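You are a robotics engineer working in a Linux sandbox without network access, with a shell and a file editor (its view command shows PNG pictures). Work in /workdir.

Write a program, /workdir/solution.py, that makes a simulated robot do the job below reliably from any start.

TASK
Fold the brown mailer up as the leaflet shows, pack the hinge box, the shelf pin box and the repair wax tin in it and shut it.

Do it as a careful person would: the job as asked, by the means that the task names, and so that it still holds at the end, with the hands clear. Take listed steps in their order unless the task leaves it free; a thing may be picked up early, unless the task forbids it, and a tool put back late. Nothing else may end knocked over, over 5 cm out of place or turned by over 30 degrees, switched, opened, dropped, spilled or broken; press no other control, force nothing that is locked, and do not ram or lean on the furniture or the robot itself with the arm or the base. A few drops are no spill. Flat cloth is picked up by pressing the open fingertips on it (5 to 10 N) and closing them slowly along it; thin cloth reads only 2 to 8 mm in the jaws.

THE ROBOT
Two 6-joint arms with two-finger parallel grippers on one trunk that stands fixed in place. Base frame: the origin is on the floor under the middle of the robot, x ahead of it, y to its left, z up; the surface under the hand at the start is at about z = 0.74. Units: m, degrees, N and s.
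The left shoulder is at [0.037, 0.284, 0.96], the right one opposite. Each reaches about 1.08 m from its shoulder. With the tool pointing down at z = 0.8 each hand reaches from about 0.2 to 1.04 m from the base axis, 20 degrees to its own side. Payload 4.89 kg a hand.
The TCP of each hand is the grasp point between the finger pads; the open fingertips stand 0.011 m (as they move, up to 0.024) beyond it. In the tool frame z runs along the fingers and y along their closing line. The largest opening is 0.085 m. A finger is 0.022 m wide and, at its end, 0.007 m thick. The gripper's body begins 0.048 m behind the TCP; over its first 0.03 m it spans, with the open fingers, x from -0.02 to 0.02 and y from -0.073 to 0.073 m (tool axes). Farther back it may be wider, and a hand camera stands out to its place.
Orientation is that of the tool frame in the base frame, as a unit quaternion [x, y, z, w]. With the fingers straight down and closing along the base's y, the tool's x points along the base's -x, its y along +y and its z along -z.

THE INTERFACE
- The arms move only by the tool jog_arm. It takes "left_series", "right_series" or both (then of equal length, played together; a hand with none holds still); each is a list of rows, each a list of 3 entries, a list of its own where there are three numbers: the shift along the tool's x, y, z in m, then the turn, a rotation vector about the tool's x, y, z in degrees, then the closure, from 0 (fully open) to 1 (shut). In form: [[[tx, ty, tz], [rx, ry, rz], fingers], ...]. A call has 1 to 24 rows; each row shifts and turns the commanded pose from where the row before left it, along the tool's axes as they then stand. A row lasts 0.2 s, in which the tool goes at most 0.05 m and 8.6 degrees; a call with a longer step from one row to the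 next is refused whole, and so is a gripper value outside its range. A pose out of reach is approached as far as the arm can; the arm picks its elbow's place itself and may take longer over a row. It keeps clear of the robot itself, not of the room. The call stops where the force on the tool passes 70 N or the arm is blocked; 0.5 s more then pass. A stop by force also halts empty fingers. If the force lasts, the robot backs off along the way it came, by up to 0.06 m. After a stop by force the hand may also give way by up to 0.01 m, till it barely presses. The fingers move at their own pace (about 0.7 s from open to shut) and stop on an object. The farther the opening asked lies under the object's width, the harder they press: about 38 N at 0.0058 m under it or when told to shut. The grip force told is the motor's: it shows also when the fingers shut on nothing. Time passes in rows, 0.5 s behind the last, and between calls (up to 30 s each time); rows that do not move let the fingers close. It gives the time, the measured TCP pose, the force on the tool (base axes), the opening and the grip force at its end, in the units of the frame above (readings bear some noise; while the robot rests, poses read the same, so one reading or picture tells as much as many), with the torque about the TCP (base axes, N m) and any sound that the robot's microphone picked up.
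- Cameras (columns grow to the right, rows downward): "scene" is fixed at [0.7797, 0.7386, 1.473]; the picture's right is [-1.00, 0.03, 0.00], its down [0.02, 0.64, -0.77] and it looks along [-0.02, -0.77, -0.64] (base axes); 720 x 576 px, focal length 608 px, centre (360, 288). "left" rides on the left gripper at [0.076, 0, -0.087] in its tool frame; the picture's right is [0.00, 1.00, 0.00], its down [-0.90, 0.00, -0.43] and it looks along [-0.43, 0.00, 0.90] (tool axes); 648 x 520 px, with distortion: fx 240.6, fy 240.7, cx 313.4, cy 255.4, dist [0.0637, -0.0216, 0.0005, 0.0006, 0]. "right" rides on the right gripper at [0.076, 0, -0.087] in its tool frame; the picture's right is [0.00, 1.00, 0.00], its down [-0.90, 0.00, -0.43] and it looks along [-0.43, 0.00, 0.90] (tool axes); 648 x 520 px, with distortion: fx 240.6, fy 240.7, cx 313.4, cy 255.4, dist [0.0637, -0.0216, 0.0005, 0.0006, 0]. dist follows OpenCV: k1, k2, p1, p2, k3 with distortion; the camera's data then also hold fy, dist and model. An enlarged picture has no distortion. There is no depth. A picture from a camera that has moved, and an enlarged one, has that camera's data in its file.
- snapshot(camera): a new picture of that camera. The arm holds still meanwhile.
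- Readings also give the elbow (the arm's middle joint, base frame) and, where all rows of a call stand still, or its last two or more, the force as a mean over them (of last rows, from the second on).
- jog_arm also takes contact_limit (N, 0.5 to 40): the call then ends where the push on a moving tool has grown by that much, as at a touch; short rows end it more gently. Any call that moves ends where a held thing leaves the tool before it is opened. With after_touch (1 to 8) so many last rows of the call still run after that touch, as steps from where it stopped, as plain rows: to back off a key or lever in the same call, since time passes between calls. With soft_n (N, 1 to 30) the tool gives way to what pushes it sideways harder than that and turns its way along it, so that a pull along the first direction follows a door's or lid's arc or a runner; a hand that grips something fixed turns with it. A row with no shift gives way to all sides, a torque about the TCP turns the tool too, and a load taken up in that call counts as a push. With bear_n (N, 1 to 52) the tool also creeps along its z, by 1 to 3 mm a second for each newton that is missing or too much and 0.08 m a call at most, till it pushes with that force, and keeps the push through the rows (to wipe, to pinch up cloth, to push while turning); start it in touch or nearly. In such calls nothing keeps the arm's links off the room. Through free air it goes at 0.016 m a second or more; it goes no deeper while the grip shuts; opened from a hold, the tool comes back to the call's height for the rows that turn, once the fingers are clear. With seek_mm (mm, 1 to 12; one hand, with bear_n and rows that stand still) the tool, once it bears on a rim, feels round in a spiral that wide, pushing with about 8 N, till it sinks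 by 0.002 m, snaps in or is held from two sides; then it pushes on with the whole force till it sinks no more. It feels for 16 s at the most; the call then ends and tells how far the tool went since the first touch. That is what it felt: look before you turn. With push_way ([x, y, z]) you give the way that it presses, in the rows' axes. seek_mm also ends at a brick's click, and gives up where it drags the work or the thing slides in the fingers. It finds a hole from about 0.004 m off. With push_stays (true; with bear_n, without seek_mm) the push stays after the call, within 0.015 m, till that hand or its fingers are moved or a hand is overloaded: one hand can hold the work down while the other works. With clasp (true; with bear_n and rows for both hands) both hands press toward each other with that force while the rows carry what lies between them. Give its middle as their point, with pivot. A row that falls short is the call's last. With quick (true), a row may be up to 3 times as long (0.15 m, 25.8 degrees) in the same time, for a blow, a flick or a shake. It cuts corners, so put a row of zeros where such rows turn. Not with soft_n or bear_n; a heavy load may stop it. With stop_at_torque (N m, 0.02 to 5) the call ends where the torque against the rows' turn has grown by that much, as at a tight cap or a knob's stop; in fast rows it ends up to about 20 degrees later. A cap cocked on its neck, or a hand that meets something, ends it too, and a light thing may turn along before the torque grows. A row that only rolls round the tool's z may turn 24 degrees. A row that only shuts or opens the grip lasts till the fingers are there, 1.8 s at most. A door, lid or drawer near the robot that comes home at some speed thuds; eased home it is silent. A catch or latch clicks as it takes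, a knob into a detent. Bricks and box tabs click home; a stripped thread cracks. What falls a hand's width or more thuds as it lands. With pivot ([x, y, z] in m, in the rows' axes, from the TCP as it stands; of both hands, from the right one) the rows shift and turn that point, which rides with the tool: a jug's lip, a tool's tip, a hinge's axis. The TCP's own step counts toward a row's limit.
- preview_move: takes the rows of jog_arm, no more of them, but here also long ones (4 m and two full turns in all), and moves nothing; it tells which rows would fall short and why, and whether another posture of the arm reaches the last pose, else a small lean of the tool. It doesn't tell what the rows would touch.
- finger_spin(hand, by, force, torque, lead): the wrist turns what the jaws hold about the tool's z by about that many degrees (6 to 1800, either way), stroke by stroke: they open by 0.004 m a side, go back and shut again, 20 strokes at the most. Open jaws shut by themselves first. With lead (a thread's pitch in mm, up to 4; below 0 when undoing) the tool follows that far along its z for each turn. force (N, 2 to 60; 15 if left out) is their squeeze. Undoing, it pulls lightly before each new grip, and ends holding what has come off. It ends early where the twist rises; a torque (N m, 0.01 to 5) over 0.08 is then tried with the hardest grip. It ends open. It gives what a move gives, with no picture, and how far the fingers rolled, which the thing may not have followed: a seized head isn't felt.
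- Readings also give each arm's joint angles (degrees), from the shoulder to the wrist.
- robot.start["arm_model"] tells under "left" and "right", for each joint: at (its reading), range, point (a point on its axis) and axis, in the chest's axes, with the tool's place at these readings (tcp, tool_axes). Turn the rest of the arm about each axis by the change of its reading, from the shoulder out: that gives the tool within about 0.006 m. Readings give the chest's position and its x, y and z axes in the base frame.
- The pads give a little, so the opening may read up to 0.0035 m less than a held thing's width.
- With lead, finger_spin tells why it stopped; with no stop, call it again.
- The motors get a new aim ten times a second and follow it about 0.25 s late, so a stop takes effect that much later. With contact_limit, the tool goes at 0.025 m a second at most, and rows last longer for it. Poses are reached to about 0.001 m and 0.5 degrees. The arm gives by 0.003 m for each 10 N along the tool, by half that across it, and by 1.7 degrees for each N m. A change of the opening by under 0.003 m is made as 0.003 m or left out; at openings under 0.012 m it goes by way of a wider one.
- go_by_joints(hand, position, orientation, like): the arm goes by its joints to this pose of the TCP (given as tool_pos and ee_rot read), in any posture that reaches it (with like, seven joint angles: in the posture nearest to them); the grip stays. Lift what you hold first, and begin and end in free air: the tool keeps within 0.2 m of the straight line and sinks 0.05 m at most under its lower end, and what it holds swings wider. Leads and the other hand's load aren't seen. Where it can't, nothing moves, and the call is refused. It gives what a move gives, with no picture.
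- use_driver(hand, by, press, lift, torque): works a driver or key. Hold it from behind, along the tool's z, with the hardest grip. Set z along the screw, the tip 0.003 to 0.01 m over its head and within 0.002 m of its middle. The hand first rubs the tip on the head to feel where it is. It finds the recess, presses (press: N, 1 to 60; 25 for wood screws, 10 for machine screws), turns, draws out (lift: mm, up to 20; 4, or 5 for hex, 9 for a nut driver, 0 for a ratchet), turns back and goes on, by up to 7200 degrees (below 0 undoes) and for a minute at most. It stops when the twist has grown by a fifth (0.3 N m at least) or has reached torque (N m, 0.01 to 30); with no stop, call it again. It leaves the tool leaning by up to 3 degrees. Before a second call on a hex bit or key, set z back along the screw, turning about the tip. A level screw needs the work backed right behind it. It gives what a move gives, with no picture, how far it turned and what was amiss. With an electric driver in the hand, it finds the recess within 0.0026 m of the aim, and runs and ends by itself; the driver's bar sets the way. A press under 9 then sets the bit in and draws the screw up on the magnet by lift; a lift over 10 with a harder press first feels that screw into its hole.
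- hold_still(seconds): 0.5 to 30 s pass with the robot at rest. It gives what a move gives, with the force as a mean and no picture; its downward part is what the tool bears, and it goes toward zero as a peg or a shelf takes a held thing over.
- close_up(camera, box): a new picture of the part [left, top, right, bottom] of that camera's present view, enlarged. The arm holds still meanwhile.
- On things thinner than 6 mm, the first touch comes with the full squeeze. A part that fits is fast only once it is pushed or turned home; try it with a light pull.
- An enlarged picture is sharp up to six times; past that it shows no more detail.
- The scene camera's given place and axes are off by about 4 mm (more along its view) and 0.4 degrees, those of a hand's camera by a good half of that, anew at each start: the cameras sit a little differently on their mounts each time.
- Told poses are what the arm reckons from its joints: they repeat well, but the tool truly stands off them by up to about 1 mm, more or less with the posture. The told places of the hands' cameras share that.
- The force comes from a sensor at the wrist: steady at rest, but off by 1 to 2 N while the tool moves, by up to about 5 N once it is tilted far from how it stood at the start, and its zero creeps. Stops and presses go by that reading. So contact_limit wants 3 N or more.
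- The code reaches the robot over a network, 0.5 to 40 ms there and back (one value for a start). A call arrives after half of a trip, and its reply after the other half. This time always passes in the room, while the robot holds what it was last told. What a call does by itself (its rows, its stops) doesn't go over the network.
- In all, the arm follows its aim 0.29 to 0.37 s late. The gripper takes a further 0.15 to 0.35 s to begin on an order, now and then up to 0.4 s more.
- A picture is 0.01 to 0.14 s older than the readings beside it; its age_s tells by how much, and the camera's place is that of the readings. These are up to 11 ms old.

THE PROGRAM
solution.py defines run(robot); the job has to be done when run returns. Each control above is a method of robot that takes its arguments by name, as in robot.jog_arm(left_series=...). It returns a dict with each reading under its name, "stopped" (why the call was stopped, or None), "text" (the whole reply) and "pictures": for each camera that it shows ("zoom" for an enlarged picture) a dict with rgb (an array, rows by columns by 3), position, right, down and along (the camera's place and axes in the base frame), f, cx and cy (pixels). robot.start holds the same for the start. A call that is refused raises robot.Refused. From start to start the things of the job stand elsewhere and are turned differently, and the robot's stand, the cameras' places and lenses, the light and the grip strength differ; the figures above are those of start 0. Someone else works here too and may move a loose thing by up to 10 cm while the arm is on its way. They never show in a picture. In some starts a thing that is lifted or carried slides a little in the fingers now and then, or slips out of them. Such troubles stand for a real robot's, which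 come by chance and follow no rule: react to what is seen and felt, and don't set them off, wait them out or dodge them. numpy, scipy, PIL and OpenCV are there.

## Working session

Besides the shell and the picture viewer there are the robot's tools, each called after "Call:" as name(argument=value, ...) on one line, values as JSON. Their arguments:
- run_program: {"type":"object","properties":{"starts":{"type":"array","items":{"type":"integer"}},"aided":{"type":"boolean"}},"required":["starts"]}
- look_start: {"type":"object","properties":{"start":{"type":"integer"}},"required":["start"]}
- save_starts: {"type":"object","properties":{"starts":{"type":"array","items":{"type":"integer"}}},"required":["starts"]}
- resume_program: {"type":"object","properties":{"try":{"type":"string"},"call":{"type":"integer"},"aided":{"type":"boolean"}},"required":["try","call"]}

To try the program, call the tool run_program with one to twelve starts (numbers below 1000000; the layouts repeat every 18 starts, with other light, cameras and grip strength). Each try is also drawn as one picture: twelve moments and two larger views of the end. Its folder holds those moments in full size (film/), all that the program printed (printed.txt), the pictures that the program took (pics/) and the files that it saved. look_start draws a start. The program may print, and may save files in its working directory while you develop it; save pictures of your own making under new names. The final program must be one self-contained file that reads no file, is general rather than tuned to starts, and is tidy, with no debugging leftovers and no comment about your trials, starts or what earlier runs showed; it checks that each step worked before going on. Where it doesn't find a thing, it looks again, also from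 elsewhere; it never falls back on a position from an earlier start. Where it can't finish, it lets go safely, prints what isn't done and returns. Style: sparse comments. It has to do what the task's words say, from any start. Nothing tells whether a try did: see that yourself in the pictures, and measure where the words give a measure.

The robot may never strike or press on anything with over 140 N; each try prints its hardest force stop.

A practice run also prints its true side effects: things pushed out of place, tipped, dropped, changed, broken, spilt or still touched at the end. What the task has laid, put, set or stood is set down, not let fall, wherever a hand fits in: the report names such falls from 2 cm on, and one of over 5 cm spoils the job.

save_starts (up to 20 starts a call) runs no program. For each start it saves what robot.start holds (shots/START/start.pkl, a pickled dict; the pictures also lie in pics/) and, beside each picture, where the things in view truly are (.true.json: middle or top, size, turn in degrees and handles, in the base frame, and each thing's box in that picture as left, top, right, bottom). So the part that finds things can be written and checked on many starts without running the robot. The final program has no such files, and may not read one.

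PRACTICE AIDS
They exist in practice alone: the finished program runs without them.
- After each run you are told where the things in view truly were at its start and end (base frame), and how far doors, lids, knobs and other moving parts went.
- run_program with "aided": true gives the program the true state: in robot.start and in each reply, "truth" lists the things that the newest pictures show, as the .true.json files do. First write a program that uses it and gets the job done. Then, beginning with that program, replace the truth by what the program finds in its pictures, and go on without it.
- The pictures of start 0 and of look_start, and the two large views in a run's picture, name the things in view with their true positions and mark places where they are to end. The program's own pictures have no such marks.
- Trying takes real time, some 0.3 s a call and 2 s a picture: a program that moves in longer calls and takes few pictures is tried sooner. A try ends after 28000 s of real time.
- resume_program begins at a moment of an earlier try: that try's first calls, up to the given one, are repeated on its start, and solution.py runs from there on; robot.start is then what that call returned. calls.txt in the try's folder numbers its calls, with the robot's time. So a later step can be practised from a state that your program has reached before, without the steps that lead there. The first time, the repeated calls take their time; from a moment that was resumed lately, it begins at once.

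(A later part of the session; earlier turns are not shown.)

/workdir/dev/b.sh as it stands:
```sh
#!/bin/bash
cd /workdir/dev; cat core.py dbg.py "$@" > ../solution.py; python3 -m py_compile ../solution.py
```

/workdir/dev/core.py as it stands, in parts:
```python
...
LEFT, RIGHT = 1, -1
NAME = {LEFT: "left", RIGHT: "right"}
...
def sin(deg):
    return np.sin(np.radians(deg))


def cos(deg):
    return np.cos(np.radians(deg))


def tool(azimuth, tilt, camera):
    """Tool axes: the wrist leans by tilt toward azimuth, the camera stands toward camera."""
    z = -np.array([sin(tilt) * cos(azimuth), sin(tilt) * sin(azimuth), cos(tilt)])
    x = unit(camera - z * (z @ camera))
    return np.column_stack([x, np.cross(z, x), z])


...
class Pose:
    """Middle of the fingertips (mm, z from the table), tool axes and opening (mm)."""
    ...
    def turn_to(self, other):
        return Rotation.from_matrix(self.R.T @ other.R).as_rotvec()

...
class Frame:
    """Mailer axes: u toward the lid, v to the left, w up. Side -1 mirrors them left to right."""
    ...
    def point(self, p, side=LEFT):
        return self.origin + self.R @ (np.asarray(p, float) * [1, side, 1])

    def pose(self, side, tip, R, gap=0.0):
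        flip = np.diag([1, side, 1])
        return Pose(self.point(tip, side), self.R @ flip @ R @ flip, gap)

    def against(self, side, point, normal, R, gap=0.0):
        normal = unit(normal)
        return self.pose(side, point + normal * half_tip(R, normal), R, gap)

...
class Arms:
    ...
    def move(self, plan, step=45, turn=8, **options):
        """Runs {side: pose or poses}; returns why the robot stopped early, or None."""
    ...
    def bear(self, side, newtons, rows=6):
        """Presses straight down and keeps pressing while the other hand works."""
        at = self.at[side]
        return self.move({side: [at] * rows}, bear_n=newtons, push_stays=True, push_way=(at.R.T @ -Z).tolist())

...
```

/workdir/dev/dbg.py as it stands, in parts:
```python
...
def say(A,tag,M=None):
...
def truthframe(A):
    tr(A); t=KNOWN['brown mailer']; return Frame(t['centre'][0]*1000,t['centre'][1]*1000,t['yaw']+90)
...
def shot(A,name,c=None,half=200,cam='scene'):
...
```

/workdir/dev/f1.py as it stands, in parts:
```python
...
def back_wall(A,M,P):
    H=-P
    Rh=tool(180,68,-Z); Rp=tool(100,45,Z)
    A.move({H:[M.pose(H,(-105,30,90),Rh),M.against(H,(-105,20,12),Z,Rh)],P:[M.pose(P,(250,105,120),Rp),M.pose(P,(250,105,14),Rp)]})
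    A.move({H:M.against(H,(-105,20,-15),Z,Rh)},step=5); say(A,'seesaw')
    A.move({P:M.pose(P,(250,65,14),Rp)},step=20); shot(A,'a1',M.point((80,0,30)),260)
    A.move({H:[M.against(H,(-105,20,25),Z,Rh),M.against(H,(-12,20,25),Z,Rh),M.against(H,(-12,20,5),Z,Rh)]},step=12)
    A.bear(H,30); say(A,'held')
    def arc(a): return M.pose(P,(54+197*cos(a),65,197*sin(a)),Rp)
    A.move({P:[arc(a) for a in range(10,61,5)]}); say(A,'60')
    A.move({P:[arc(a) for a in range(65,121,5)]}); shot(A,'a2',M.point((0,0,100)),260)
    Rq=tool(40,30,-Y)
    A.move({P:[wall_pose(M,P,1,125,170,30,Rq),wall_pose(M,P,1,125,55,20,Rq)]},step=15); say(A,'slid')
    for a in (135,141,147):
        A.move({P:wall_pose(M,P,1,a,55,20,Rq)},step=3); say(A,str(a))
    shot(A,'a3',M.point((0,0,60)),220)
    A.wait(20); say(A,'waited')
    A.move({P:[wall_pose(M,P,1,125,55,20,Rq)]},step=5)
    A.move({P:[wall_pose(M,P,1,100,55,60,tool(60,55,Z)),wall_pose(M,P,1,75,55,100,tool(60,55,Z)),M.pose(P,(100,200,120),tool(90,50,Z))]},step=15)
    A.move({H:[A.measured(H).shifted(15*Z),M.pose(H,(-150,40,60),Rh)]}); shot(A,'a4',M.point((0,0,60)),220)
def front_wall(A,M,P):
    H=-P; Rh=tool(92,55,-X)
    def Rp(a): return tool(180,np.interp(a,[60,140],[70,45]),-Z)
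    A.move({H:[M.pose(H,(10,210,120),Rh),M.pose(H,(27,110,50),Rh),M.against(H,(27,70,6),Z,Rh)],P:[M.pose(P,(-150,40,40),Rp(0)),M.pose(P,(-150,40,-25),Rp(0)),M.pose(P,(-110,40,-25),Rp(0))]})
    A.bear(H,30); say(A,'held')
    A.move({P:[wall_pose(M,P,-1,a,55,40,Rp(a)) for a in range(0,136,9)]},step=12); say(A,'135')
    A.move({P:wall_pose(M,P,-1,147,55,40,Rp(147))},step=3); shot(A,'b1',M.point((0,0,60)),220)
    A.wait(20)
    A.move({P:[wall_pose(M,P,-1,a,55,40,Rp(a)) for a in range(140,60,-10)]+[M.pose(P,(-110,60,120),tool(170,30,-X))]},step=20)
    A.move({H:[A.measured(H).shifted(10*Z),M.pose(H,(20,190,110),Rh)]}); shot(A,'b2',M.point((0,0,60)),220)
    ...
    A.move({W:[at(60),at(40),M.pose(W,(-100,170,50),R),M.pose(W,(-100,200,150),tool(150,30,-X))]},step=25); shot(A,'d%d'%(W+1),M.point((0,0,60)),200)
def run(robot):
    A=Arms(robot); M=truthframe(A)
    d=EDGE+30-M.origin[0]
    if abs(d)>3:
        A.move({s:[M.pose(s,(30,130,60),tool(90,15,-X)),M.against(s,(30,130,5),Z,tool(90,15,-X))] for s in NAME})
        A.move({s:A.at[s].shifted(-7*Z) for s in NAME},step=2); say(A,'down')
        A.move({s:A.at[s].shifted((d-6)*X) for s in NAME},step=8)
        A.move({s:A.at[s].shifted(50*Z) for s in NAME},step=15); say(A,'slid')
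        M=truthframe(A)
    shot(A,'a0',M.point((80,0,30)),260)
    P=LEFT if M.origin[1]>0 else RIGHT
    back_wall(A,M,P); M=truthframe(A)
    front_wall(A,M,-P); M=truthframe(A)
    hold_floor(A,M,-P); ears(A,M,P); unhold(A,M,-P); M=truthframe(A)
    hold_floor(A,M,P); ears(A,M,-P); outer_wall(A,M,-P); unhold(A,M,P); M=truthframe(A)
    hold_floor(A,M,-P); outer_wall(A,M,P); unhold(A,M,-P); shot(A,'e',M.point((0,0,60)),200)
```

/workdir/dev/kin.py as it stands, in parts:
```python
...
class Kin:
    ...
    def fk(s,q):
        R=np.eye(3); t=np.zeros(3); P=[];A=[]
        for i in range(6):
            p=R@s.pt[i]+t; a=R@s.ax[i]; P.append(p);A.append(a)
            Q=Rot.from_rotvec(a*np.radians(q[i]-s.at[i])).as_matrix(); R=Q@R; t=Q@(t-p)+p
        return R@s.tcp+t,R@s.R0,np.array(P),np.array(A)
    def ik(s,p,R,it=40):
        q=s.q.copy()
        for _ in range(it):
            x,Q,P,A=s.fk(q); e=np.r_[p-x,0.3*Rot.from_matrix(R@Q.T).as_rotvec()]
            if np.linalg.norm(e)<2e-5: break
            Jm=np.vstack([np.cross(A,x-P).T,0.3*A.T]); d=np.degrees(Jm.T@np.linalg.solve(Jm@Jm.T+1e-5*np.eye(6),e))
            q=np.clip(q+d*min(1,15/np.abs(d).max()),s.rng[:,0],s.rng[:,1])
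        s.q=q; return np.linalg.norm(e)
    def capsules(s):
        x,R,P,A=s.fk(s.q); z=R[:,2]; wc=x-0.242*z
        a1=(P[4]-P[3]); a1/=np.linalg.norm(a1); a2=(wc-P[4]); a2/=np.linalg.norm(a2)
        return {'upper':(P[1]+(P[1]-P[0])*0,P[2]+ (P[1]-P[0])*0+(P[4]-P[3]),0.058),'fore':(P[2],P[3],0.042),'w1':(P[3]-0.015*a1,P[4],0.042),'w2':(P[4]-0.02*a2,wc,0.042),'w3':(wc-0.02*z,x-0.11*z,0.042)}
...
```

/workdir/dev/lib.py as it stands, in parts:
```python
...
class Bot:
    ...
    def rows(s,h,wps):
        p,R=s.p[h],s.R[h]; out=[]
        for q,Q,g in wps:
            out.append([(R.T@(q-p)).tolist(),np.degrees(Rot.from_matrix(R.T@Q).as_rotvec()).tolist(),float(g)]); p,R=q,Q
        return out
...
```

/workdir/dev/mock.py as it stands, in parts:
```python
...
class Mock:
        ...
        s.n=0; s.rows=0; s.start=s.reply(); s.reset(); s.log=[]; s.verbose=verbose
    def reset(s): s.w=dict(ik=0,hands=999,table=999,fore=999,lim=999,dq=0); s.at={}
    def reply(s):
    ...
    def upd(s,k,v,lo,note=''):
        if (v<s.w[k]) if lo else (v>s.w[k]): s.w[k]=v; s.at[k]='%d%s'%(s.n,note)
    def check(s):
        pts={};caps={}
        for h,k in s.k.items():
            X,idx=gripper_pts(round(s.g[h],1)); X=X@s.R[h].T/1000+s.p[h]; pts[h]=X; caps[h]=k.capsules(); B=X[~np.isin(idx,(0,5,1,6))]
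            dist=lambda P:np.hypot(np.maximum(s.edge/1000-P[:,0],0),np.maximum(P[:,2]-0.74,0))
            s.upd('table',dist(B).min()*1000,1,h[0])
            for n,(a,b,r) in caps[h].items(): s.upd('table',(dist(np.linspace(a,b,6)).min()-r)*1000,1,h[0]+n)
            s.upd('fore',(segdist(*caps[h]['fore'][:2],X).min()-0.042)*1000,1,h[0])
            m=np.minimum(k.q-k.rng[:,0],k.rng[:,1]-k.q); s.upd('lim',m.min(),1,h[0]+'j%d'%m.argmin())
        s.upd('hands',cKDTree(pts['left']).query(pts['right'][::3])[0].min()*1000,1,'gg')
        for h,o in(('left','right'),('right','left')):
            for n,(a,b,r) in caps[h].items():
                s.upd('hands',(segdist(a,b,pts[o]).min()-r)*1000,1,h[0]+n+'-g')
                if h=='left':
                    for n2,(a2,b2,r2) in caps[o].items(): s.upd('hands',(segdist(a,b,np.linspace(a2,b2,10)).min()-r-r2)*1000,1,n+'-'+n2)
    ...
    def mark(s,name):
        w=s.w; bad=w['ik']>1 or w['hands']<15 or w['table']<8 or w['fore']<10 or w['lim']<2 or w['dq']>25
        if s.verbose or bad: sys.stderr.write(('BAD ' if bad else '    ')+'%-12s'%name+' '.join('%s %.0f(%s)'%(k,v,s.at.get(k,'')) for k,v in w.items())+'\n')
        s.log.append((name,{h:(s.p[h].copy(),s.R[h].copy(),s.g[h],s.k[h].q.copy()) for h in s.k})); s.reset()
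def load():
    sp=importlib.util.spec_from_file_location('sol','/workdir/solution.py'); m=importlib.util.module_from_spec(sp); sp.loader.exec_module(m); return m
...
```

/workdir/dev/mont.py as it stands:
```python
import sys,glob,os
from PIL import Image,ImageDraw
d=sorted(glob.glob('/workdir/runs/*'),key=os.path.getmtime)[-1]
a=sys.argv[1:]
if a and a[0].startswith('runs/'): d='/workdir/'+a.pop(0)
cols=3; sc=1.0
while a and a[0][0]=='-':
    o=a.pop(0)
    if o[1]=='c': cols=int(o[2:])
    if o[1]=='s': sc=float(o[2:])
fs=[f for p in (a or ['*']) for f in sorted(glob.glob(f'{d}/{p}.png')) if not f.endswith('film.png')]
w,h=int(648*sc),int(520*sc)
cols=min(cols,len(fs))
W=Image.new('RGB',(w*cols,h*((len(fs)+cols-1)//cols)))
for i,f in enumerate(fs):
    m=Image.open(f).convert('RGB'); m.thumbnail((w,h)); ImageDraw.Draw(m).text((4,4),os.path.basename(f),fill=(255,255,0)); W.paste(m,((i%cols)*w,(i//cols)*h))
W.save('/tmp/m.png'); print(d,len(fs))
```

View /workdir/runs/015_start0/film.png

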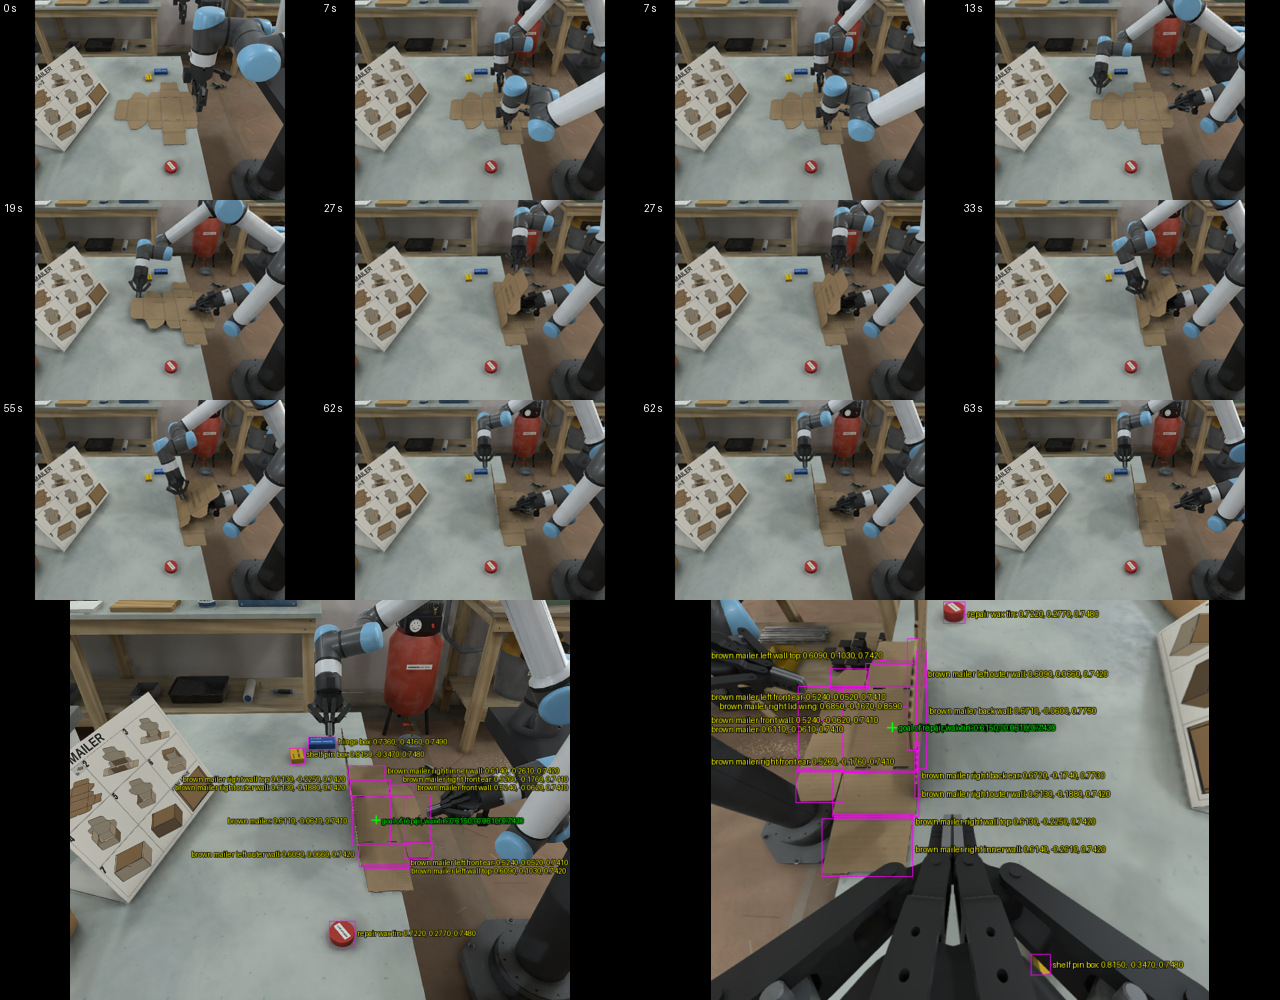

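```bash
cd /workdir/dev && python3 - <<'E'
s=open('mock.py').read()
s=s.replace("lim=999,dq=0","lim=999,dq=0,trunk=999").replace("            m=np.minimum(","            s.upd('trunk',min(np.linalg.norm(np.linspace(a,b,5)[:,:2],axis=1).min() for n,(a,b,r) in caps[h].items() if n!='upper')*1000,1,h[0]+'%.0f'%k.q[0])\n            m=np.minimum(").replace("or w['dq']>25","or w['dq']>25 or w['trunk']<230")
open('mock.py','w').write(s)
s=open('f1.py').read()
s=s.replace("Rh=tool(180,68,-Z); Rp=tool(100,45,Z)","Rh=tool(165,66,-Z); Rp=tool(100,45,Z); Rs=tool(150,45,-Z)")
s=s.replace("A.move({H:[M.pose(H,(-105,30,90),Rh),M.against(H,(-105,20,12),Z,Rh)]","A.move({H:[M.pose(H,(-100,30,90),Rs),M.against(H,(-100,20,12),Z,Rs)]")
s=s.replace("M.against(H,(-105,20,-15),Z,Rh)","M.against(H,(-100,20,-21),Z,Rs)").replace("M.against(H,(-105,20,25),Z,Rh)","M.against(H,(-100,20,20),Z,Rs)")
s=s.replace("M.pose(P,(250,65,14),Rp)","M.pose(P,(245,62,16),Rp)")
s=s.replace("A.bear(H,30); say(A,'held')\n    def arc(a): return M.pose(P,(54+197*cos(a),65,197*sin(a)),Rp)","A.bear(H,30); say(A,'held'); M=truthframe(A)\n    def arc(a): return M.pose(P,(54+195*cos(a),np.interp(a,[10,50],[62,50]),195*sin(a)),Rp)")
s=s.replace("M.pose(H,(-150,40,60),Rh)]","M.pose(H,(-60,40,45),Rh),M.pose(H,(-140,40,60),Rs)]")
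s=s.replace("def Rp(a): return tool(180,np.interp(a,[60,140],[70,45]),-Z)","def Rp(a): return tool(155,np.interp(a,[60,140],[55,45]),-Z)")
s=s.replace("M.pose(P,(-150,40,40),Rp(0)),M.pose(P,(-150,40,-25),Rp(0)),M.pose(P,(-110,40,-25),Rp(0))","M.pose(P,(-142,50,40),Rp(0)),M.pose(P,(-142,50,-28),Rp(0)),M.pose(P,(-110,40,-28),Rp(0))")
s=s.replace("A.bear(H,30); say(A,'held')\n    A.move({P:[wall","A.bear(H,30); say(A,'held'); M=truthframe(A)\n    A.move({P:[wall")
s=s.replace("def run(robot):","""def straddle(M,side,inner,outer,u=-8):
    d=np.subtract(outer,inner); mid=np.add(outer,inner)/2
    return M.pose(side,(u,*mid),tool(90,np.degrees(np.arctan2(-d[1],d[0])),-X),np.hypot(*d))
def roll_pose(M,side,psi):
    hinge,r=((93,68.5),52) if psi<=90 else ((86,68.5),45)
    inner=hinge+r*np.array([-sin(psi),cos(psi)])+1.5*np.array([cos(psi),sin(psi)])
    tilt=np.interp(psi,[0,45,90,135,180],[55,55,29,15,0])
    if psi<90: inner+=max(0,7*cos(tilt+psi))*np.array([cos(psi),sin(psi)])
    gap=(94.5-inner[0])/cos(tilt)
    gap=max(gap,0.01)
    return straddle(M,side,inner,inner+gap*np.array([cos(tilt),-sin(tilt)]))
def roll(A,M):
    R=tool(90,55,-X)
    def up(s,a): return M.against(s,np.array([-8,93+115*cos(a),1.5+115*sin(a)]),np.array([0,sin(a),-cos(a)]),R)
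    A.move({s:[M.pose(s,(-8,260,130),R),M.pose(s,(-8,250,45),R),up(s,22)] for s in NAME}); shot(A,'f0',M.point((0,0,60)),200)
    A.move({s:[up(s,a) for a in range(28,91,6)] for s in NAME}); shot(A,'f1',M.point((0,0,60)),200)
    for a in range(0,180,30):
        A.move({s:[roll_pose(M,s,p) for p in np.linspace(a,a+30,7)[1:]] for s in NAME}); shot(A,'g%d'%(a//30),M.point((0,0,60)),160)
    A.move({s:[M.pose(s,(-8,89.5,23),tool(90,0,-X),4)]*4 for s in NAME}); shot(A,'g6',M.point((0,0,60)),160); print(A.last['text'][-300:])
    A.move({s:[M.pose(s,(-8,89.5,23),tool(90,0,-X),30)]*4+[M.pose(s,(-8,89.5,110),tool(90,0,-X),30),M.pose(s,(-40,200,130),tool(90,30,-X),30)] for s in NAME}); shot(A,'g7',M.point((0,0,60)),160)
def run(robot):""")
s+="    roll(A,truthframe(A))\n"
open('f1.py','w').write(s)
E
./b.sh f1.py; python3 mock.py all
```

```text
--- edge 575 y -60
calls 75 rows 548
--- edge 635 y -60
calls 75 rows 548
--- edge 635 y 1
calls 75 rows 548
--- edge 575 y 160
BAD b1          ik 0(19r) hands 103(19gg) table 12(16l) fore 91(16r) lim 45(16rj2) dq 9(16l) trunk 220(16r49)
calls 75 rows 549
--- edge 635 y 160
calls 75 rows 548
```

Call:
run_program(starts=[0], aided=true)

```text
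start 0: the program ran to its end; ended at 233 s after 103 calls; force stops 0; side effects: none; picture: runs/016_start0/film.png
truly, at the start (base frame, m): brown mailer middle [0.694, -0.069, 0.741], turned -90.0 degrees; hinge box middle [0.736, -0.416, 0.749], turned -179.0 degrees; brown mailer inside top [0.698, -0.069, 0.743], turned -90.0 degrees; shelf pin box middle [0.815, -0.347, 0.748], turned -83.0 degrees; repair wax tin middle [0.722, 0.277, 0.748], turned -57.0 degrees; brown mailer left inner wall middle [0.695, 0.131, 0.741], turned to 0.0 degrees (shut 90.0, open 0.0); brown mailer left wall top middle [0.695, 0.095, 0.741], turned to 0.0 degrees (shut 90.0, open 0.0); brown mailer left outer wall middle [0.695, 0.058, 0.741], turned to -0.0 degrees (shut 90.0, open 0.0); brown mailer left front ear middle [0.608, 0.045, 0.741], turned to -0.0 degrees (shut 90.0, open 0.0); brown mailer left back ear middle [0.781, 0.045, 0.741], turned to 0.0 degrees (shut 90.0, open 0.0); brown mailer front wall middle [0.607, -0.069, 0.741], turned to -0.0 degrees (shut 90.0, open 0.0); brown mailer right inner wall middle [0.694, -0.269, 0.741], turned to 0.0 degrees (shut 90.0, open 0.0); brown mailer left lid wing middle [0.868, 0.038, 0.741], turned to 0.0 degrees (shut 90.0, open 0.0); brown mailer right wall top middle [0.694, -0.233, 0.741], turned to 0.0 degrees (shut 90.0, open 0.0); brown mailer back wall middle [0.782, -0.069, 0.741], turned to -0.0 degrees (shut 90.0, open 0.0); brown mailer right outer wall middle [0.694, -0.196, 0.741], turned to -0.0 degrees (shut 90.0, open 0.0)
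truly, at the end (base frame, m): brown mailer middle [0.621, -0.062, 0.742], turned -88.0 degrees; hinge box middle [0.736, -0.416, 0.749], turned -179.0 degrees; brown mailer inside top [0.625, -0.062, 0.743], turned -88.0 degrees; shelf pin box middle [0.815, -0.347, 0.748], turned -83.0 degrees; repair wax tin middle [0.722, 0.277, 0.748], turned -57.0 degrees; brown mailer right inner wall middle [0.625, -0.171, 0.847], turned to 0.3 degrees (shut 90.0, open 0.0); brown mailer left inner wall middle [0.617, 0.048, 0.847], turned to 0.2 degrees (shut 90.0, open 0.0); brown mailer right wall top middle [0.625, -0.166, 0.811], turned to 0.5 degrees (shut 90.0, open 0.0); brown mailer left wall top middle [0.617, 0.042, 0.811], turned to 0.5 degrees (shut 90.0, open 0.0); brown mailer right outer wall middle [0.625, -0.161, 0.775], turned to 81.2 degrees (shut 90.0, open 0.0); brown mailer left outer wall middle [0.617, 0.036, 0.775], turned to 80.8 degrees (shut 90.0, open 0.0); brown mailer right front ear middle [0.538, -0.174, 0.754], turned to 37.1 degrees (shut 90.0, open 0.0); brown mailer left front ear middle [0.53, 0.048, 0.743], turned to 9.3 degrees (shut 90.0, open 0.0); brown mailer right back ear middle [0.711, -0.173, 0.742], turned to 0.0 degrees (shut 90.0, open 0.0); brown mailer left back ear middle [0.703, 0.055, 0.742], turned to 0.2 degrees (shut 90.0, open 0.0); brown mailer front wall middle [0.534, -0.065, 0.74], turned to -3.4 degrees (shut 90.0, open 0.0)
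truly, parts that move: brown mailer left inner wall turns from 90 (shut) to 0 (open) degrees: 0 at the start, -12.5 to 3.1 on the way, 0.2 at the end; brown mailer left wall top turns from 90 (shut) to 0 (open) degrees: 0 at the start, -13.9 to 3.8 on the way, 0.5 at the end; brown mailer left outer wall turns from 90 (shut) to 0 (open) degrees: -0 at the start, -0 to 142.1 on the way, 80.8 at the end; brown mailer left front ear turns from 90 (shut) to 0 (open) degrees: -0 at the start, -0 to 9.3 on the way, 9.3 at the end; brown mailer left back ear turns from 90 (shut) to 0 (open) degrees: 0 at the start, 0 to 0.2 on the way, 0.2 at the end; brown mailer front wall turns from 90 (shut) to 0 (open) degrees: -0 at the start, -14.6 to -0 on the way, -3.4 at the end; brown mailer right inner wall turns from 90 (shut) to 0 (open) degrees: 0 at the start, -5.6 to 3.2 on the way, 0.3 at the end; brown mailer left lid wing turns from 90 (shut) to 0 (open) degrees: 0 at the start, 0 to 0 on the way, 0 at the end
 y1 t0 F=-3 | lF[-5  2 26] rF[ 0 -1 -1]
[c02]: M(619,-60,0) y1 t0 F=-3 | lF[-5  2 26] rF[ 1  0 -1]
held: M(619,-60,0) y1 t0 F=-3 | lF[ 0 -1  0] rF[-6 -2 24]
ear 60: M(619,-60,0) y1 t0 F=-3 | lF[ 0  0 -1] rF[-6 -2 26]
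ear 120: M(619,-60,0) y1 t0 F=-3 | lF[2 2 2] rF[-6 -2 25]
ear 160: M(619,-60,0) y1 t0 F=-3 | lF[2 2 2] rF[-5 -2 25]
[c20]: M(619,-60,0) y1 t0 F=-3 | lF[ 1 -1  0] rF[-5 -4 26]
ear 60: M(619,-60,0) y1 t0 F=-3 | lF[2 1 3] rF[-5 -2 25]
ear 120: M(620,-60,0) y1 t0 F=-3 | lF[1 2 2] rF[-4 -2 25]
ear 160: M(620,-60,0) y1 t0 F=-3 | lF[-1  1  4] rF[-4 -2 25]
[c22]: M(620,-60,0) y1 t0 F=-3 | lF[ 1  0 -1] rF[-4 -2 25]
   ! left None 12.2
wall 30: M(620,-60,0) y1 t0 Lfe=9 Lo=23 | lF[-2  0 -2] rF[-3 -2 25]
wall 60: M(620,-60,0) y1 t0 Lfe=9 Lo=60 | lF[-1 -1 -1] rF[-3 -1 25]
wall 85: M(620,-60,0) y1 t0 Lfe=9 Lo=85 | lF[-1  0  0] rF[-3 -2 25]
[d2]: M(620,-60,0) y1 t0 Lfe=9 Lo=38 | lF[ 0 -2 -1] rF[-3 -2 25]
held: M(620,-60,0) y1 t0 Lfe=9 Lo=38 | lF[-6  4 26] rF[ 0 -1  0]
wall 30: M(621,-60,0) y1 t0 Lfe=9 Lo=38 Rfe=22 Ro=23 | lF[-4  3 25] rF[ 0 -2 -4]
wall 60: M(621,-60,0) y1 t0 F=-3 Lfe=9 Lo=38 Rfe=50 Ro=54 | lF[-4  3 25] rF[-1 -3 -4]
wall 85: M(622,-60,0) y2 t0 F=-4 Lfe=9 Lo=38 Rfe=79 Ro=84 | lF[-4  2 25] rF[-4 -4 -2]
[d0]: M(622,-60,0) y2 t0 F=-3 Lfe=9 Lo=38 Rfe=37 Ro=38 | lF[-3  3 24] rF[0 0 0]
[e]: M(622,-60,1) y2 t0 F=-3 Lfe=9 Lo=38 Rfe=37 Ro=38 | lF[ 1 -1 -1] rF[0 0 0]
[f0]: M(622,-60,1) y2 t0 Lfe=9 Lo=38 Rfe=37 Ro=38 | lF[ 0  0 -1] rF[ 1 -1 -1]
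[f1]: M(621,-61,2) y1 t0 F=-3 Lfe=9 Li=2 Lo=86 Lt=3 Rfe=37 Ri=2 Ro=86 Rt=3 | lF[ 1  0 -1] rF[ 1 -2 -1]
[g0]: M(622,-61,1) y2 t0 F=-3 Lfe=9 Li=3 Lo=102 Lt=4 Rfe=37 Ri=3 Ro=103 Rt=4 | lF[0 0 0]w45.0 rF[ 0 -1  0]w45.0
[g1]: M(621,-61,1) y2 t0 F=-3 Lfe=9 Li=3 Lo=117 Lt=4 Rfe=37 Ri=3 Ro=118 Rt=4 | lF[1 0 0]w65.7 rF[ 1 -1  0]w65.1
[g2]: M(621,-61,0) y2 t0 F=-3 Lfe=9 Li=-5 Lo=134 Lt=-4 Rfe=37 Ri=-2 Ro=135 | lF[0 1 2]w61.7 rF[ 1 -1  1]w61.1
[g3]: M(621,-61,0) y2 t0 F=-6 Lfe=9 Li=-12 Lo=142 Lt=-13 Rfe=37 Ri=-6 Ro=142 Rt=-4 | lF[-1  1 10]w52.1 rF[ 1 -2 11]w52.1
[g4]: M(621,-61,0) y2 t0 F=-7 Lfe=9 Li=-12 Lo=142 Lt=-14 Rfe=37 Ri=-5 Ro=143 Rt=-6 | lF[-1  2 20]w33.2 rF[ 2 -2 22]w33.2
[g5]: M(621,-61,0) y2 t0 F=-3 Lfe=9 Li=-2 Lo=132 Lt=-3 Rfe=37 Ro=139 | lF[1 2 5]w10.5 rF[ 0 -2  4]w9.3
[g6]: M(621,-61,0) y2 t0 F=-3 Lfe=9 Li=-2 Lo=132 Lt=-3 Rfe=37 Ro=138 Rt=-2 | lF[0 2 4]w4.3 rF[ 0 -2  3]w4.0
3.87 times; it has an f, cx and cy of its own
[g7]: M(621,-62,1) y2 t0 F=-3 Lfe=9 Lo=81 Rfe=37 Ro=81 | lF[ 1 -2  0]w30.4 rF[ 1 -1  0]w30.1
```

```bash
cd /workdir; head -32 $(ls -d runs/* | tail -1)/printed.txt; python3 dev/mont.py -c4 -s0.7 b1 b2 c22 'f?' 'g[0-35-7]'
```

```text
down: M(694,-69,1) y0 t0  | lF[-1 -2  7] rF[-1  0  8]
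slid: M(618,-69,1) y0 t0  | lF[ 1  0 -1] rF[1 0 0]
[a0]: M(618,-69,1) y0 t0  | lF[ 1  0 -1] rF[1 0 0]
seesaw: M(615,-69,10) y0 t17 F=-2 | lF[-1 -1  1] rF[ 1 -1 -1]
[a1]: M(602,-55,6) y4 t17 B=-2 F=-2 | lF[-1 -1  0] rF[ 1 -1  0]
held: M(603,-55,0) y4 t0 F=-15 | lF[ 1  0 30] rF[ 0 -1  0]
60: M(603,-55,0) y4 t0 F=-14 | lF[ 1  0 29] rF[ 0  0 -1]
[a2]: M(603,-55,0) y4 t0 F=-14 | lF[ 1  0 30] rF[ 1 -1 -1]
slid: M(603,-55,0) y4 t0 F=-13 | lF[ 1  0 30] rF[1 0 1]
135: M(603,-55,0) y4 t0 F=-13 | lF[ 1  0 30] rF[1 0 0]
141: M(603,-55,0) y4 t0 F=-13 | lF[ 1  0 30] rF[1 0 0]
147: M(603,-55,0) y4 t0 F=-13 | lF[ 1  0 30] rF[1 0 1]
[a3]: M(603,-55,0) y4 t0 F=-13 | lF[ 1  0 30] rF[1 0 1]
waited: M(603,-55,0) y4 t0 F=-13 | lF[ 0  0 30] rF[1 0 1]
[a4]: M(604,-55,1) y3 t0 F=-3 | lF[-1 -1  0] rF[ 0 -1 -1]
   ! right None 137.0
   ! left None 52.3
   ! right None 35.8
held: M(604,-55,1) y3 t0 F=-3 | lF[-1  0  0] rF[ 0 -1 -1]
135: M(619,-60,1) y1 t0 F=-3 | lF[-2 -1  0] rF[ 1 -1 -1]
[b1]: M(619,-60,1) y1 t0 F=-3 | lF[-2 -1  0] rF[ 1 -1 -1]
   ! right None 15.0
[b2]: M(619,-60,1) y1 t0 F=-3 | lF[-1 -1  0] rF[ 1 -1 -1]
held: M(619,-60,0) y1 t0 F=-3 | lF[-7  3 26] rF[ 0 -1 -1]
ear 60: M(619,-60,0) y1 t0 F=-3 | lF[-6  3 25] rF[ 0 -1 -1]
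ear 120: M(619,-60,0) y1 t0 F=-3 | lF[-6  3 26] rF[ 1 -1 -1]
ear 160: M(619,-60,0) y1 t0 F=-3 | lF[-6  3 26] rF[ 1 -1 -1]
[c00]: M(619,-60,0) y1 t0 F=-3 | lF[-5  2 26] rF[ 0 -1  0]
ear 60: M(619,-60,0) y1 t0 F=-3 | lF[-5  2 25] rF[ 1 -2 -1]
ear 120: M(619,-60,0) y1 t0 F=-3 | lF[-5  2 25] rF[ 0 -1 -1]
ear 160: M(619,-60,0) y1 t0 F=-3 | lF[-5  2 26] rF[ 0 -1 -1]
[c02]: M(619,-60,0) y1 t0 F=-3 | lF[-5  2 26] rF[ 1  0 -1]
/workdir/runs/016_start0 12
```

```bash
cd /workdir/dev && cat > x2.py <<'E'
import pickle,re
def prev(A,side,poses):
    a=A.at[side]; rows=[]
    for b in poses:
        rows.append([(a.R.T@(b.tcp-a.tcp)/1000).tolist(),np.degrees(a.turn_to(b)).tolist(),1.0]); a=b
    try: return A.robot.preview_move(**{NAME[side]+'_series':rows})['text']
    except Exception as e: return 'REF '+str(e)[:200]
def run(robot):
    A=Arms(robot); M=Frame(0,0,0); out=[]
    A.move({RIGHT:Pose((600,-600,300),tool(0,0,-X))})
    for az,t in ((180,68),(165,66),(155,55),(150,45),(135,55),(90,55),(180,6),(180,30)):
        for y in (-120,-40,40,160,300):
            for z in (-25,60):
                R=tool(az,t,-Z if t>40 and az>120 else -X)
                ps=[Pose((680,y+0.,120),R)]+[Pose((x,y,z),R) for x in range(600,300,-15)]
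                tx=prev(A,LEFT,ps); out.append((az,t,y,z,R,tx))
    pickle.dump(out,open('prev.pkl','wb'))
E
./b.sh x2.py
```

```text
(no output)
```

Call:
run_program(starts=[0], aided=true)

```text
start 0: the program ran to its end; ended at 2 s after 81 calls; force stops 0; side effects: none; picture: runs/017_start0/film.png
truly, at the start (base frame, m): brown mailer middle [0.694, -0.069, 0.741], turned -90.0 degrees; hinge box middle [0.736, -0.416, 0.749], turned -179.0 degrees; brown mailer inside top [0.698, -0.069, 0.743], turned -90.0 degrees; shelf pin box middle [0.815, -0.347, 0.748], turned -83.0 degrees; repair wax tin middle [0.722, 0.277, 0.748], turned -57.0 degrees; brown mailer left inner wall middle [0.695, 0.131, 0.741], turned to 0.0 degrees (shut 90.0, open 0.0); brown mailer left wall top middle [0.695, 0.095, 0.741], turned to 0.0 degrees (shut 90.0, open 0.0); brown mailer left outer wall middle [0.695, 0.058, 0.741], turned to -0.0 degrees (shut 90.0, open 0.0); brown mailer left front ear middle [0.608, 0.045, 0.741], turned to -0.0 degrees (shut 90.0, open 0.0); brown mailer left back ear middle [0.781, 0.045, 0.741], turned to 0.0 degrees (shut 90.0, open 0.0); brown mailer front wall middle [0.607, -0.069, 0.741], turned to -0.0 degrees (shut 90.0, open 0.0); brown mailer right inner wall middle [0.694, -0.269, 0.741], turned to 0.0 degrees (shut 90.0, open 0.0); brown mailer left lid wing middle [0.868, 0.038, 0.741], turned to 0.0 degrees (shut 90.0, open 0.0); brown mailer right wall top middle [0.694, -0.233, 0.741], turned to 0.0 degrees (shut 90.0, open 0.0); brown mailer back wall middle [0.782, -0.069, 0.741], turned to -0.0 degrees (shut 90.0, open 0.0); brown mailer right outer wall middle [0.694, -0.196, 0.741], turned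 to -0.0 degrees (shut 90.0, open 0.0)
truly, at the end (base frame, m): brown mailer middle [0.694, -0.069, 0.741], turned -90.0 degrees; hinge box middle [0.736, -0.416, 0.749], turned -179.0 degrees; brown mailer inside top [0.698, -0.069, 0.743], turned -90.0 degrees; shelf pin box middle [0.815, -0.347, 0.748], turned -83.0 degrees; repair wax tin middle [0.722, 0.277, 0.748], turned -57.0 degrees; brown mailer left inner wall middle [0.695, 0.131, 0.741], turned to 0.0 degrees (shut 90.0, open 0.0); brown mailer left wall top middle [0.695, 0.095, 0.741], turned to 0.0 degrees (shut 90.0, open 0.0); brown mailer left outer wall middle [0.695, 0.058, 0.741], turned to -0.0 degrees (shut 90.0, open 0.0); brown mailer left front ear middle [0.608, 0.045, 0.741], turned to -0.0 degrees (shut 90.0, open 0.0); brown mailer left back ear middle [0.781, 0.045, 0.741], turned to 0.0 degrees (shut 90.0, open 0.0); brown mailer front wall middle [0.607, -0.069, 0.741], turned to -0.0 degrees (shut 90.0, open 0.0); brown mailer left lid wing middle [0.868, 0.038, 0.741], turned to 0.0 degrees (shut 90.0, open 0.0); brown mailer back wall middle [0.782, -0.069, 0.741], turned to -0.0 degrees (shut 90.0, open 0.0); brown mailer lid middle [0.868, -0.069, 0.741], turned to -0.0 degrees (shut 90.0, open 0.0)
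truly, parts that move: brown mailer left inner wall turns from 90 (shut) to 0 (open) degrees: 0 at the start, 0 to 0 on the way, 0 at the end; brown mailer left wall top turns from 90 (shut) to 0 (open) degrees: 0 at the start, 0 to 0 on the way, 0 at the end; brown mailer left outer wall turns from 90 (shut) to 0 (open) degrees: -0 at the start, -0 to -0 on the way, -0 at the end; brown mailer left front ear turns from 90 (shut) to 0 (open) degrees: -0 at the start, -0 to -0 on the way, -0 at the end; brown mailer left back ear turns from 90 (shut) to 0 (open) degrees: 0 at the start, 0 to 0 on the way, 0 at the end; brown mailer front wall turns from 90 (shut) to 0 (open) degrees: -0 at the start, -0 to -0 on the way, -0 at the end; brown mailer right inner wall turns from 90 (shut) to 0 (open) degrees: 0 at the start, 0 to 0 on the way, 0 at the end; brown mailer left lid wing turns from 90 (shut) to 0 (open) degrees: 0 at the start, 0 to 0 on the way, 0 at the end
```

```bash
cd /workdir/dev && python3 - <<'E'
import pickle,re,glob
from kin import *
np.set_printoptions(precision=0,suppress=True,linewidth=200)
D=pickle.load(open(sorted(glob.glob('../runs/*/prev.pkl'))[-1],'rb'))
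for az,t,y,z,R,tx in D:
    m=re.search(r'\(row (\d+): ([^;]*);',tx)
    if not m: continue
    i=int(m.group(1)); xs=[680]+list(range(600,300,-15)); x=xs[i-1]
    k=Kin('left'); x0,R0=k.fk(k.q)[:2]; p=np.array([680,y,860])/1000-R[:,2]*.024; rv=Rot.from_matrix(R@R0.T).as_rotvec()
    for s in np.linspace(0,1,15): k.ik(x0+(p-x0)*s,Rot.from_rotvec(rv*s).as_matrix()@R0)
    for xx in xs[1:i]: e=k.ik(np.array([xx,y,740+z])/1000-R[:,2]*.024,R)
    C=k.capsules(); print(az,t,y,z,'x',x,m.group(2)[-14:],k.q,{n:int(np.linalg.norm(np.linspace(a,b,9)[:,:2],axis=1).min()*1000) for n,(a,b,r) in C.items() if n!='w3'})
E
```

```text
180 68 -120 -25 x 480 e robot's body [ 59.  68.  98. 218. 142.  31.] {'upper': 137, 'fore': 272, 'w1': 212, 'w2': 203}
180 68 -120 60 x 480 e robot's body [ 59.  57. 103. 213. 142.  31.] {'upper': 136, 'fore': 265, 'w1': 212, 'w2': 203}
180 68 -40 -25 x 480 e robot's body [ 54.  67. 109. 232. 138.  27.] {'upper': 163, 'fore': 304, 'w1': 200, 'w2': 193}
180 68 -40 60 x 480 e robot's body [ 54.  55. 115. 226. 138.  27.] {'upper': 163, 'fore': 294, 'w1': 200, 'w2': 193}
180 68 40 -25 x 480 e robot's body [ 47.  68. 119. 247. 132.  22.] {'upper': 196, 'fore': 334, 'w1': 213, 'w2': 209}
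180 68 40 60 x 480 e robot's body [ 47.  55. 126. 240. 132.  22.] {'upper': 196, 'fore': 334, 'w1': 213, 'w2': 209}
180 68 160 -25 x 480 e robot's body [ 31.  74. 132. 270. 118.  13.] {'upper': 254, 'fore': 391, 'w1': 268, 'w2': 265}
180 68 160 60 x 480 e robot's body [ 31.  59. 140. 263. 118.  13.] {'upper': 255, 'fore': 391, 'w1': 268, 'w2': 265}
180 68 300 -25 x 585  the shoulder) [ -3.  75. 132. 273.  87.  -1.] {'upper': 290, 'fore': 516, 'w1': 423, 'w2': 417}
180 68 300 60 x 540  the shoulder) [ -4.  64. 146. 273.  87.  -1.] {'upper': 290, 'fore': 491, 'w1': 392, 'w2': 385}
165 66 -120 -25 x 450 e robot's body [ 56.  67. 107. 233. 127.  20.] {'upper': 148, 'fore': 284, 'w1': 187, 'w2': 181}
165 66 -120 60 x 465 e robot's body [ 55.  55. 112. 227. 126.  19.] {'upper': 155, 'fore': 285, 'w1': 202, 'w2': 195}
165 66 -40 -25 x 465 e robot's body [ 49.  67. 117. 246. 120.  15.] {'upper': 188, 'fore': 327, 'w1': 207, 'w2': 203}
165 66 -40 60 x 465 e robot's body [ 49.  54. 123. 239. 120.  15.] {'upper': 188, 'fore': 322, 'w1': 207, 'w2': 203}
165 66 40 -25 x 465 e robot's body [ 40.  69. 127. 260. 113.  11.] {'upper': 226, 'fore': 359, 'w1': 236, 'w2': 233}
165 66 40 60 x 465 e robot's body [ 40.  55. 134. 252. 113.  11.] {'upper': 225, 'fore': 359, 'w1': 236, 'w2': 233}
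165 66 160 -25 x 510  the shoulder) [ 15.  74. 135. 273.  90.   0.] {'upper': 283, 'fore': 446, 'w1': 331, 'w2': 327}
165 66 160 60 x 480 e robot's body [ 17.  61. 146. 273.  92.   1.] {'upper': 282, 'fore': 431, 'w1': 312, 'w2': 309}
165 66 300 -25 x 570  the shoulder) [-17.  76. 137. 273.  61. -14.] {'upper': 304, 'fore': 535, 'w1': 454, 'w2': 446}
165 66 300 60 x 540  the shoulder) [-19.  64. 150. 273.  59. -15.] {'upper': 308, 'fore': 516, 'w1': 434, 'w2': 425}
155 55 -120 -25 x 435 e robot's body [ 52.  59. 116. 226. 112.  16.] {'upper': 171, 'fore': 305, 'w1': 200, 'w2': 194}
155 55 -40 -25 x 450 e robot's body [ 44.  59. 125. 238. 105.  11.] {'upper': 211, 'fore': 349, 'w1': 229, 'w2': 224}
155 55 40 -25 x 450 e robot's body [ 33.  62. 135. 251.  97.   5.] {'upper': 247, 'fore': 384, 'w1': 262, 'w2': 258}
155 55 160 -25 x 465 e robot's body [  9.  70. 146. 269.  77.  -9.] {'upper': 286, 'fore': 449, 'w1': 334, 'w2': 329}
155 55 160 60 x 435 e robot's body [ 10.  54. 156. 264.  78.  -9.] {'upper': 286, 'fore': 437, 'w1': 318, 'w2': 313}
155 55 300 -25 x 525 e robot's body [-24.  69. 148. 260.  52. -33.] {'upper': 315, 'fore': 522, 'w1': 446, 'w2': 434}
155 55 300 60 x 510 e robot's body [-26.  50. 158. 251.  51. -35.] {'upper': 318, 'fore': 511, 'w1': 436, 'w2': 423}
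150 45 -120 -25 x 405 e robot's body [ 52.  52. 120. 215. 105.  16.] {'upper': 173, 'fore': 303, 'w1': 199, 'w2': 192}
150 45 -40 -25 x 420 e robot's body [ 43.  51. 130. 226.  99.   9.] {'upper': 213, 'fore': 350, 'w1': 229, 'w2': 224}
150 45 40 -25 x 435 e robot's body [ 31.  53. 139. 237.  91.   1.] {'upper': 254, 'fore': 393, 'w1': 272, 'w2': 267}
150 45 160 -25 x 435 e robot's body [  8.  61. 152. 256.  75. -16.] {'upper': 286, 'fore': 446, 'w1': 331, 'w2': 324}
150 45 160 60 x 405 e robot's body [  9.  40. 161. 244.  76. -15.] {'upper': 286, 'fore': 435, 'w1': 315, 'w2': 310}
150 45 300 -25 x 495 e robot's body [-24.  58. 154. 243.  55. -44.] {'upper': 315, 'fore': 516, 'w1': 439, 'w2': 424}
150 45 300 60 x 480 e robot's body [-25.  32. 161. 223.  54. -46.] {'upper': 318, 'fore': 505, 'w1': 429, 'w2': 414}
135 55 -120 -25 x 405 e robot's body [ 46.  59. 123. 237.  90.   0.] {'upper': 202, 'fore': 343, 'w1': 223, 'w2': 219}
135 55 -40 -25 x 405 e robot's body [ 36.  61. 133. 249.  83.  -5.] {'upper': 238, 'fore': 375, 'w1': 252, 'w2': 249}
135 55 40 -25 x 420 e robot's body [ 22.  65. 141. 258.  71. -14.] {'upper': 275, 'fore': 421, 'w1': 301, 'w2': 296}
135 55 40 60 x 315 e robot's body [ 33.  53. 156. 264.  80.  -7.] {'upper': 248, 'fore': 377, 'w1': 252, 'w2': 250}
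135 55 160 -25 x 465 e robot's body [ -7.  68. 148. 258.  50. -36.] {'upper': 292, 'fore': 485, 'w1': 386, 'w2': 376}
135 55 160 60 x 450 e robot's body [ -7.  49. 157. 248.  50. -36.] {'upper': 293, 'fore': 477, 'w1': 376, 'w2': 366}
135 55 300 -25 x 510 e robot's body [-33.  59. 151. 226.  37. -70.] {'upper': 333, 'fore': 547, 'w1': 486, 'w2': 469}
135 55 300 60 x 480 e robot's body [-37.  34. 161. 206.  36. -77.] {'upper': 341, 'fore': 524, 'w1': 466, 'w2': 447}
90 55 160 -25 x 315 e robot's body [-22.  42. 161. 175.  41. -35.] {'upper': 312, 'fore': 498, 'w1': 416, 'w2': 401}
90 55 160 60 x 315 e robot's body [-22.   6. 161. 140.  41. -35.] {'upper': 312, 'fore': 444, 'w1': 416, 'w2': 401}
180 6 300 -25 x 330 e robot's body [ -3.  19. 161. 187.  90.  -3.] {'upper': 290, 'fore': 464, 'w1': 357, 'w2': 345}
180 30 300 -25 x 420 e robot's body [ -4.  49. 160. 239.  88.  -3.] {'upper': 290, 'fore': 463, 'w1': 356, 'w2': 346}
180 30 300 60 x 420 e robot's body [ -4.  14. 162. 206.  88.  -3.] {'upper': 290, 'fore': 451, 'w1': 356, 'w2': 346}
```

```bash
cd /workdir/dev && python3 - <<'E'
import pickle,re,glob
from kin import *
np.set_printoptions(precision=0,suppress=True,linewidth=200)
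D=pickle.load(open(sorted(glob.glob('../runs/*/prev.pkl'))[-1],'rb'))
S=[]
for az,t,y,z,R,tx in D:
    m=re.search(r'\(row (\d+): ([^;]*);',tx); xs=[680]+list(range(600,300,-15))
    i=int(m.group(1)) if m else len(xs)
    k=Kin('left'); x0,R0=k.fk(k.q)[:2]; p=np.array([680,y,860])/1000-R[:,2]*.024; rv=Rot.from_matrix(R@R0.T).as_rotvec()
    for s in np.linspace(0,1,15): k.ik(x0+(p-x0)*s,Rot.from_rotvec(rv*s).as_matrix()@R0)
    for j,xx in enumerate(xs[1:i]):
        e=k.ik(np.array([xx,y,740+z])/1000-R[:,2]*.024,R); C=k.capsules()
        fail=bool(m) and j==i-2
        if fail and 'body' not in m.group(2): continue
        S.append((fail,np.vstack([np.linspace(a,b,4) for n,(a,b,r) in C.items() if n!='upper']),(az,t,y,z,xx,k.q.copy())))
P=np.array([s[1] for s in S]); f=np.array([s[0] for s in S]); best=[]
for X0 in np.arange(0,0.26,0.02):
  for Z0 in np.arange(0.7,1.0,0.02):
    d=np.hypot(np.maximum(P[...,0]-X0,0),np.maximum(P[...,2]-Z0,0)).min(1)
    for r in np.arange(0.02,0.22,0.005): best.append((int(((d<r)!=f).sum()),X0,Z0,r))
best.sort(); print(len(f),f.sum(),[np.round(b,3).tolist() for b in best[:5]])
_,X0,Z0,r=best[0]; d=np.hypot(np.maximum(P[...,0]-X0,0),np.maximum(P[...,2]-Z0,0)).min(1)
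for s,dd in zip(S,d):
    if (dd<r)!=s[0]: print(s[0],round(dd,3),s[2])
E
```

```text
1153 42 [[20.0, 0.16, 0.8, 0.04], [20.0, 0.16, 0.8, 0.045], [20.0, 0.18, 0.82, 0.02], [21.0, 0.14, 0.78, 0.065], [21.0, 0.18, 0.8, 0.025]]
False 0.036 (165, 66, -120, -25, 465, array([ 55.,  67., 106., 233., 126.,  19.]))
True 0.041 (155, 55, -40, -25, 450, array([ 44.,  59., 125., 238., 105.,  11.]))
True 0.056 (155, 55, 160, 60, 435, array([ 10.,  54., 156., 264.,  78.,  -9.]))
True 0.043 (155, 55, 300, -25, 525, array([-24.,  69., 148., 260.,  52., -33.]))
True 0.089 (155, 55, 300, 60, 510, array([-26.,  50., 158., 251.,  51., -35.]))
True 0.044 (150, 45, 40, -25, 435, array([ 31.,  53., 139., 237.,  91.,   1.]))
True 0.106 (150, 45, 160, 60, 405, array([  9.,  40., 161., 244.,  76., -15.]))
True 0.063 (150, 45, 300, -25, 495, array([-24.,  58., 154., 243.,  55., -44.]))
True 0.14 (150, 45, 300, 60, 480, array([-25.,  32., 161., 223.,  54., -46.]))
True 0.043 (135, 55, -120, -25, 405, array([ 46.,  59., 123., 237.,  90.,   0.]))
True 0.055 (135, 55, 40, 60, 315, array([ 33.,  53., 156., 264.,  80.,  -7.]))
True 0.06 (135, 55, 160, -25, 465, array([ -7.,  68., 148., 258.,  50., -36.]))
True 0.087 (135, 55, 160, 60, 450, array([ -7.,  49., 157., 248.,  50., -36.]))
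True 0.055 (135, 55, 300, -25, 510, array([-33.,  59., 151., 226.,  37., -70.]))
True 0.134 (135, 55, 300, 60, 480, array([-37.,  34., 161., 206.,  36., -77.]))
True 0.116 (90, 55, 160, -25, 315, array([-22.,  42., 161., 175.,  41., -35.]))
True 0.173 (90, 55, 160, 60, 315, array([-22.,   6., 161., 140.,  41., -35.]))
True 0.163 (180, 6, 300, -25, 330, array([ -3.,  19., 161., 187.,  90.,  -3.]))
True 0.089 (180, 30, 300, -25, 420, array([ -4.,  49., 160., 239.,  88.,  -3.]))
True 0.172 (180, 30, 300, 60, 420, array([ -4.,  14., 162., 206.,  88.,  -3.]))
```

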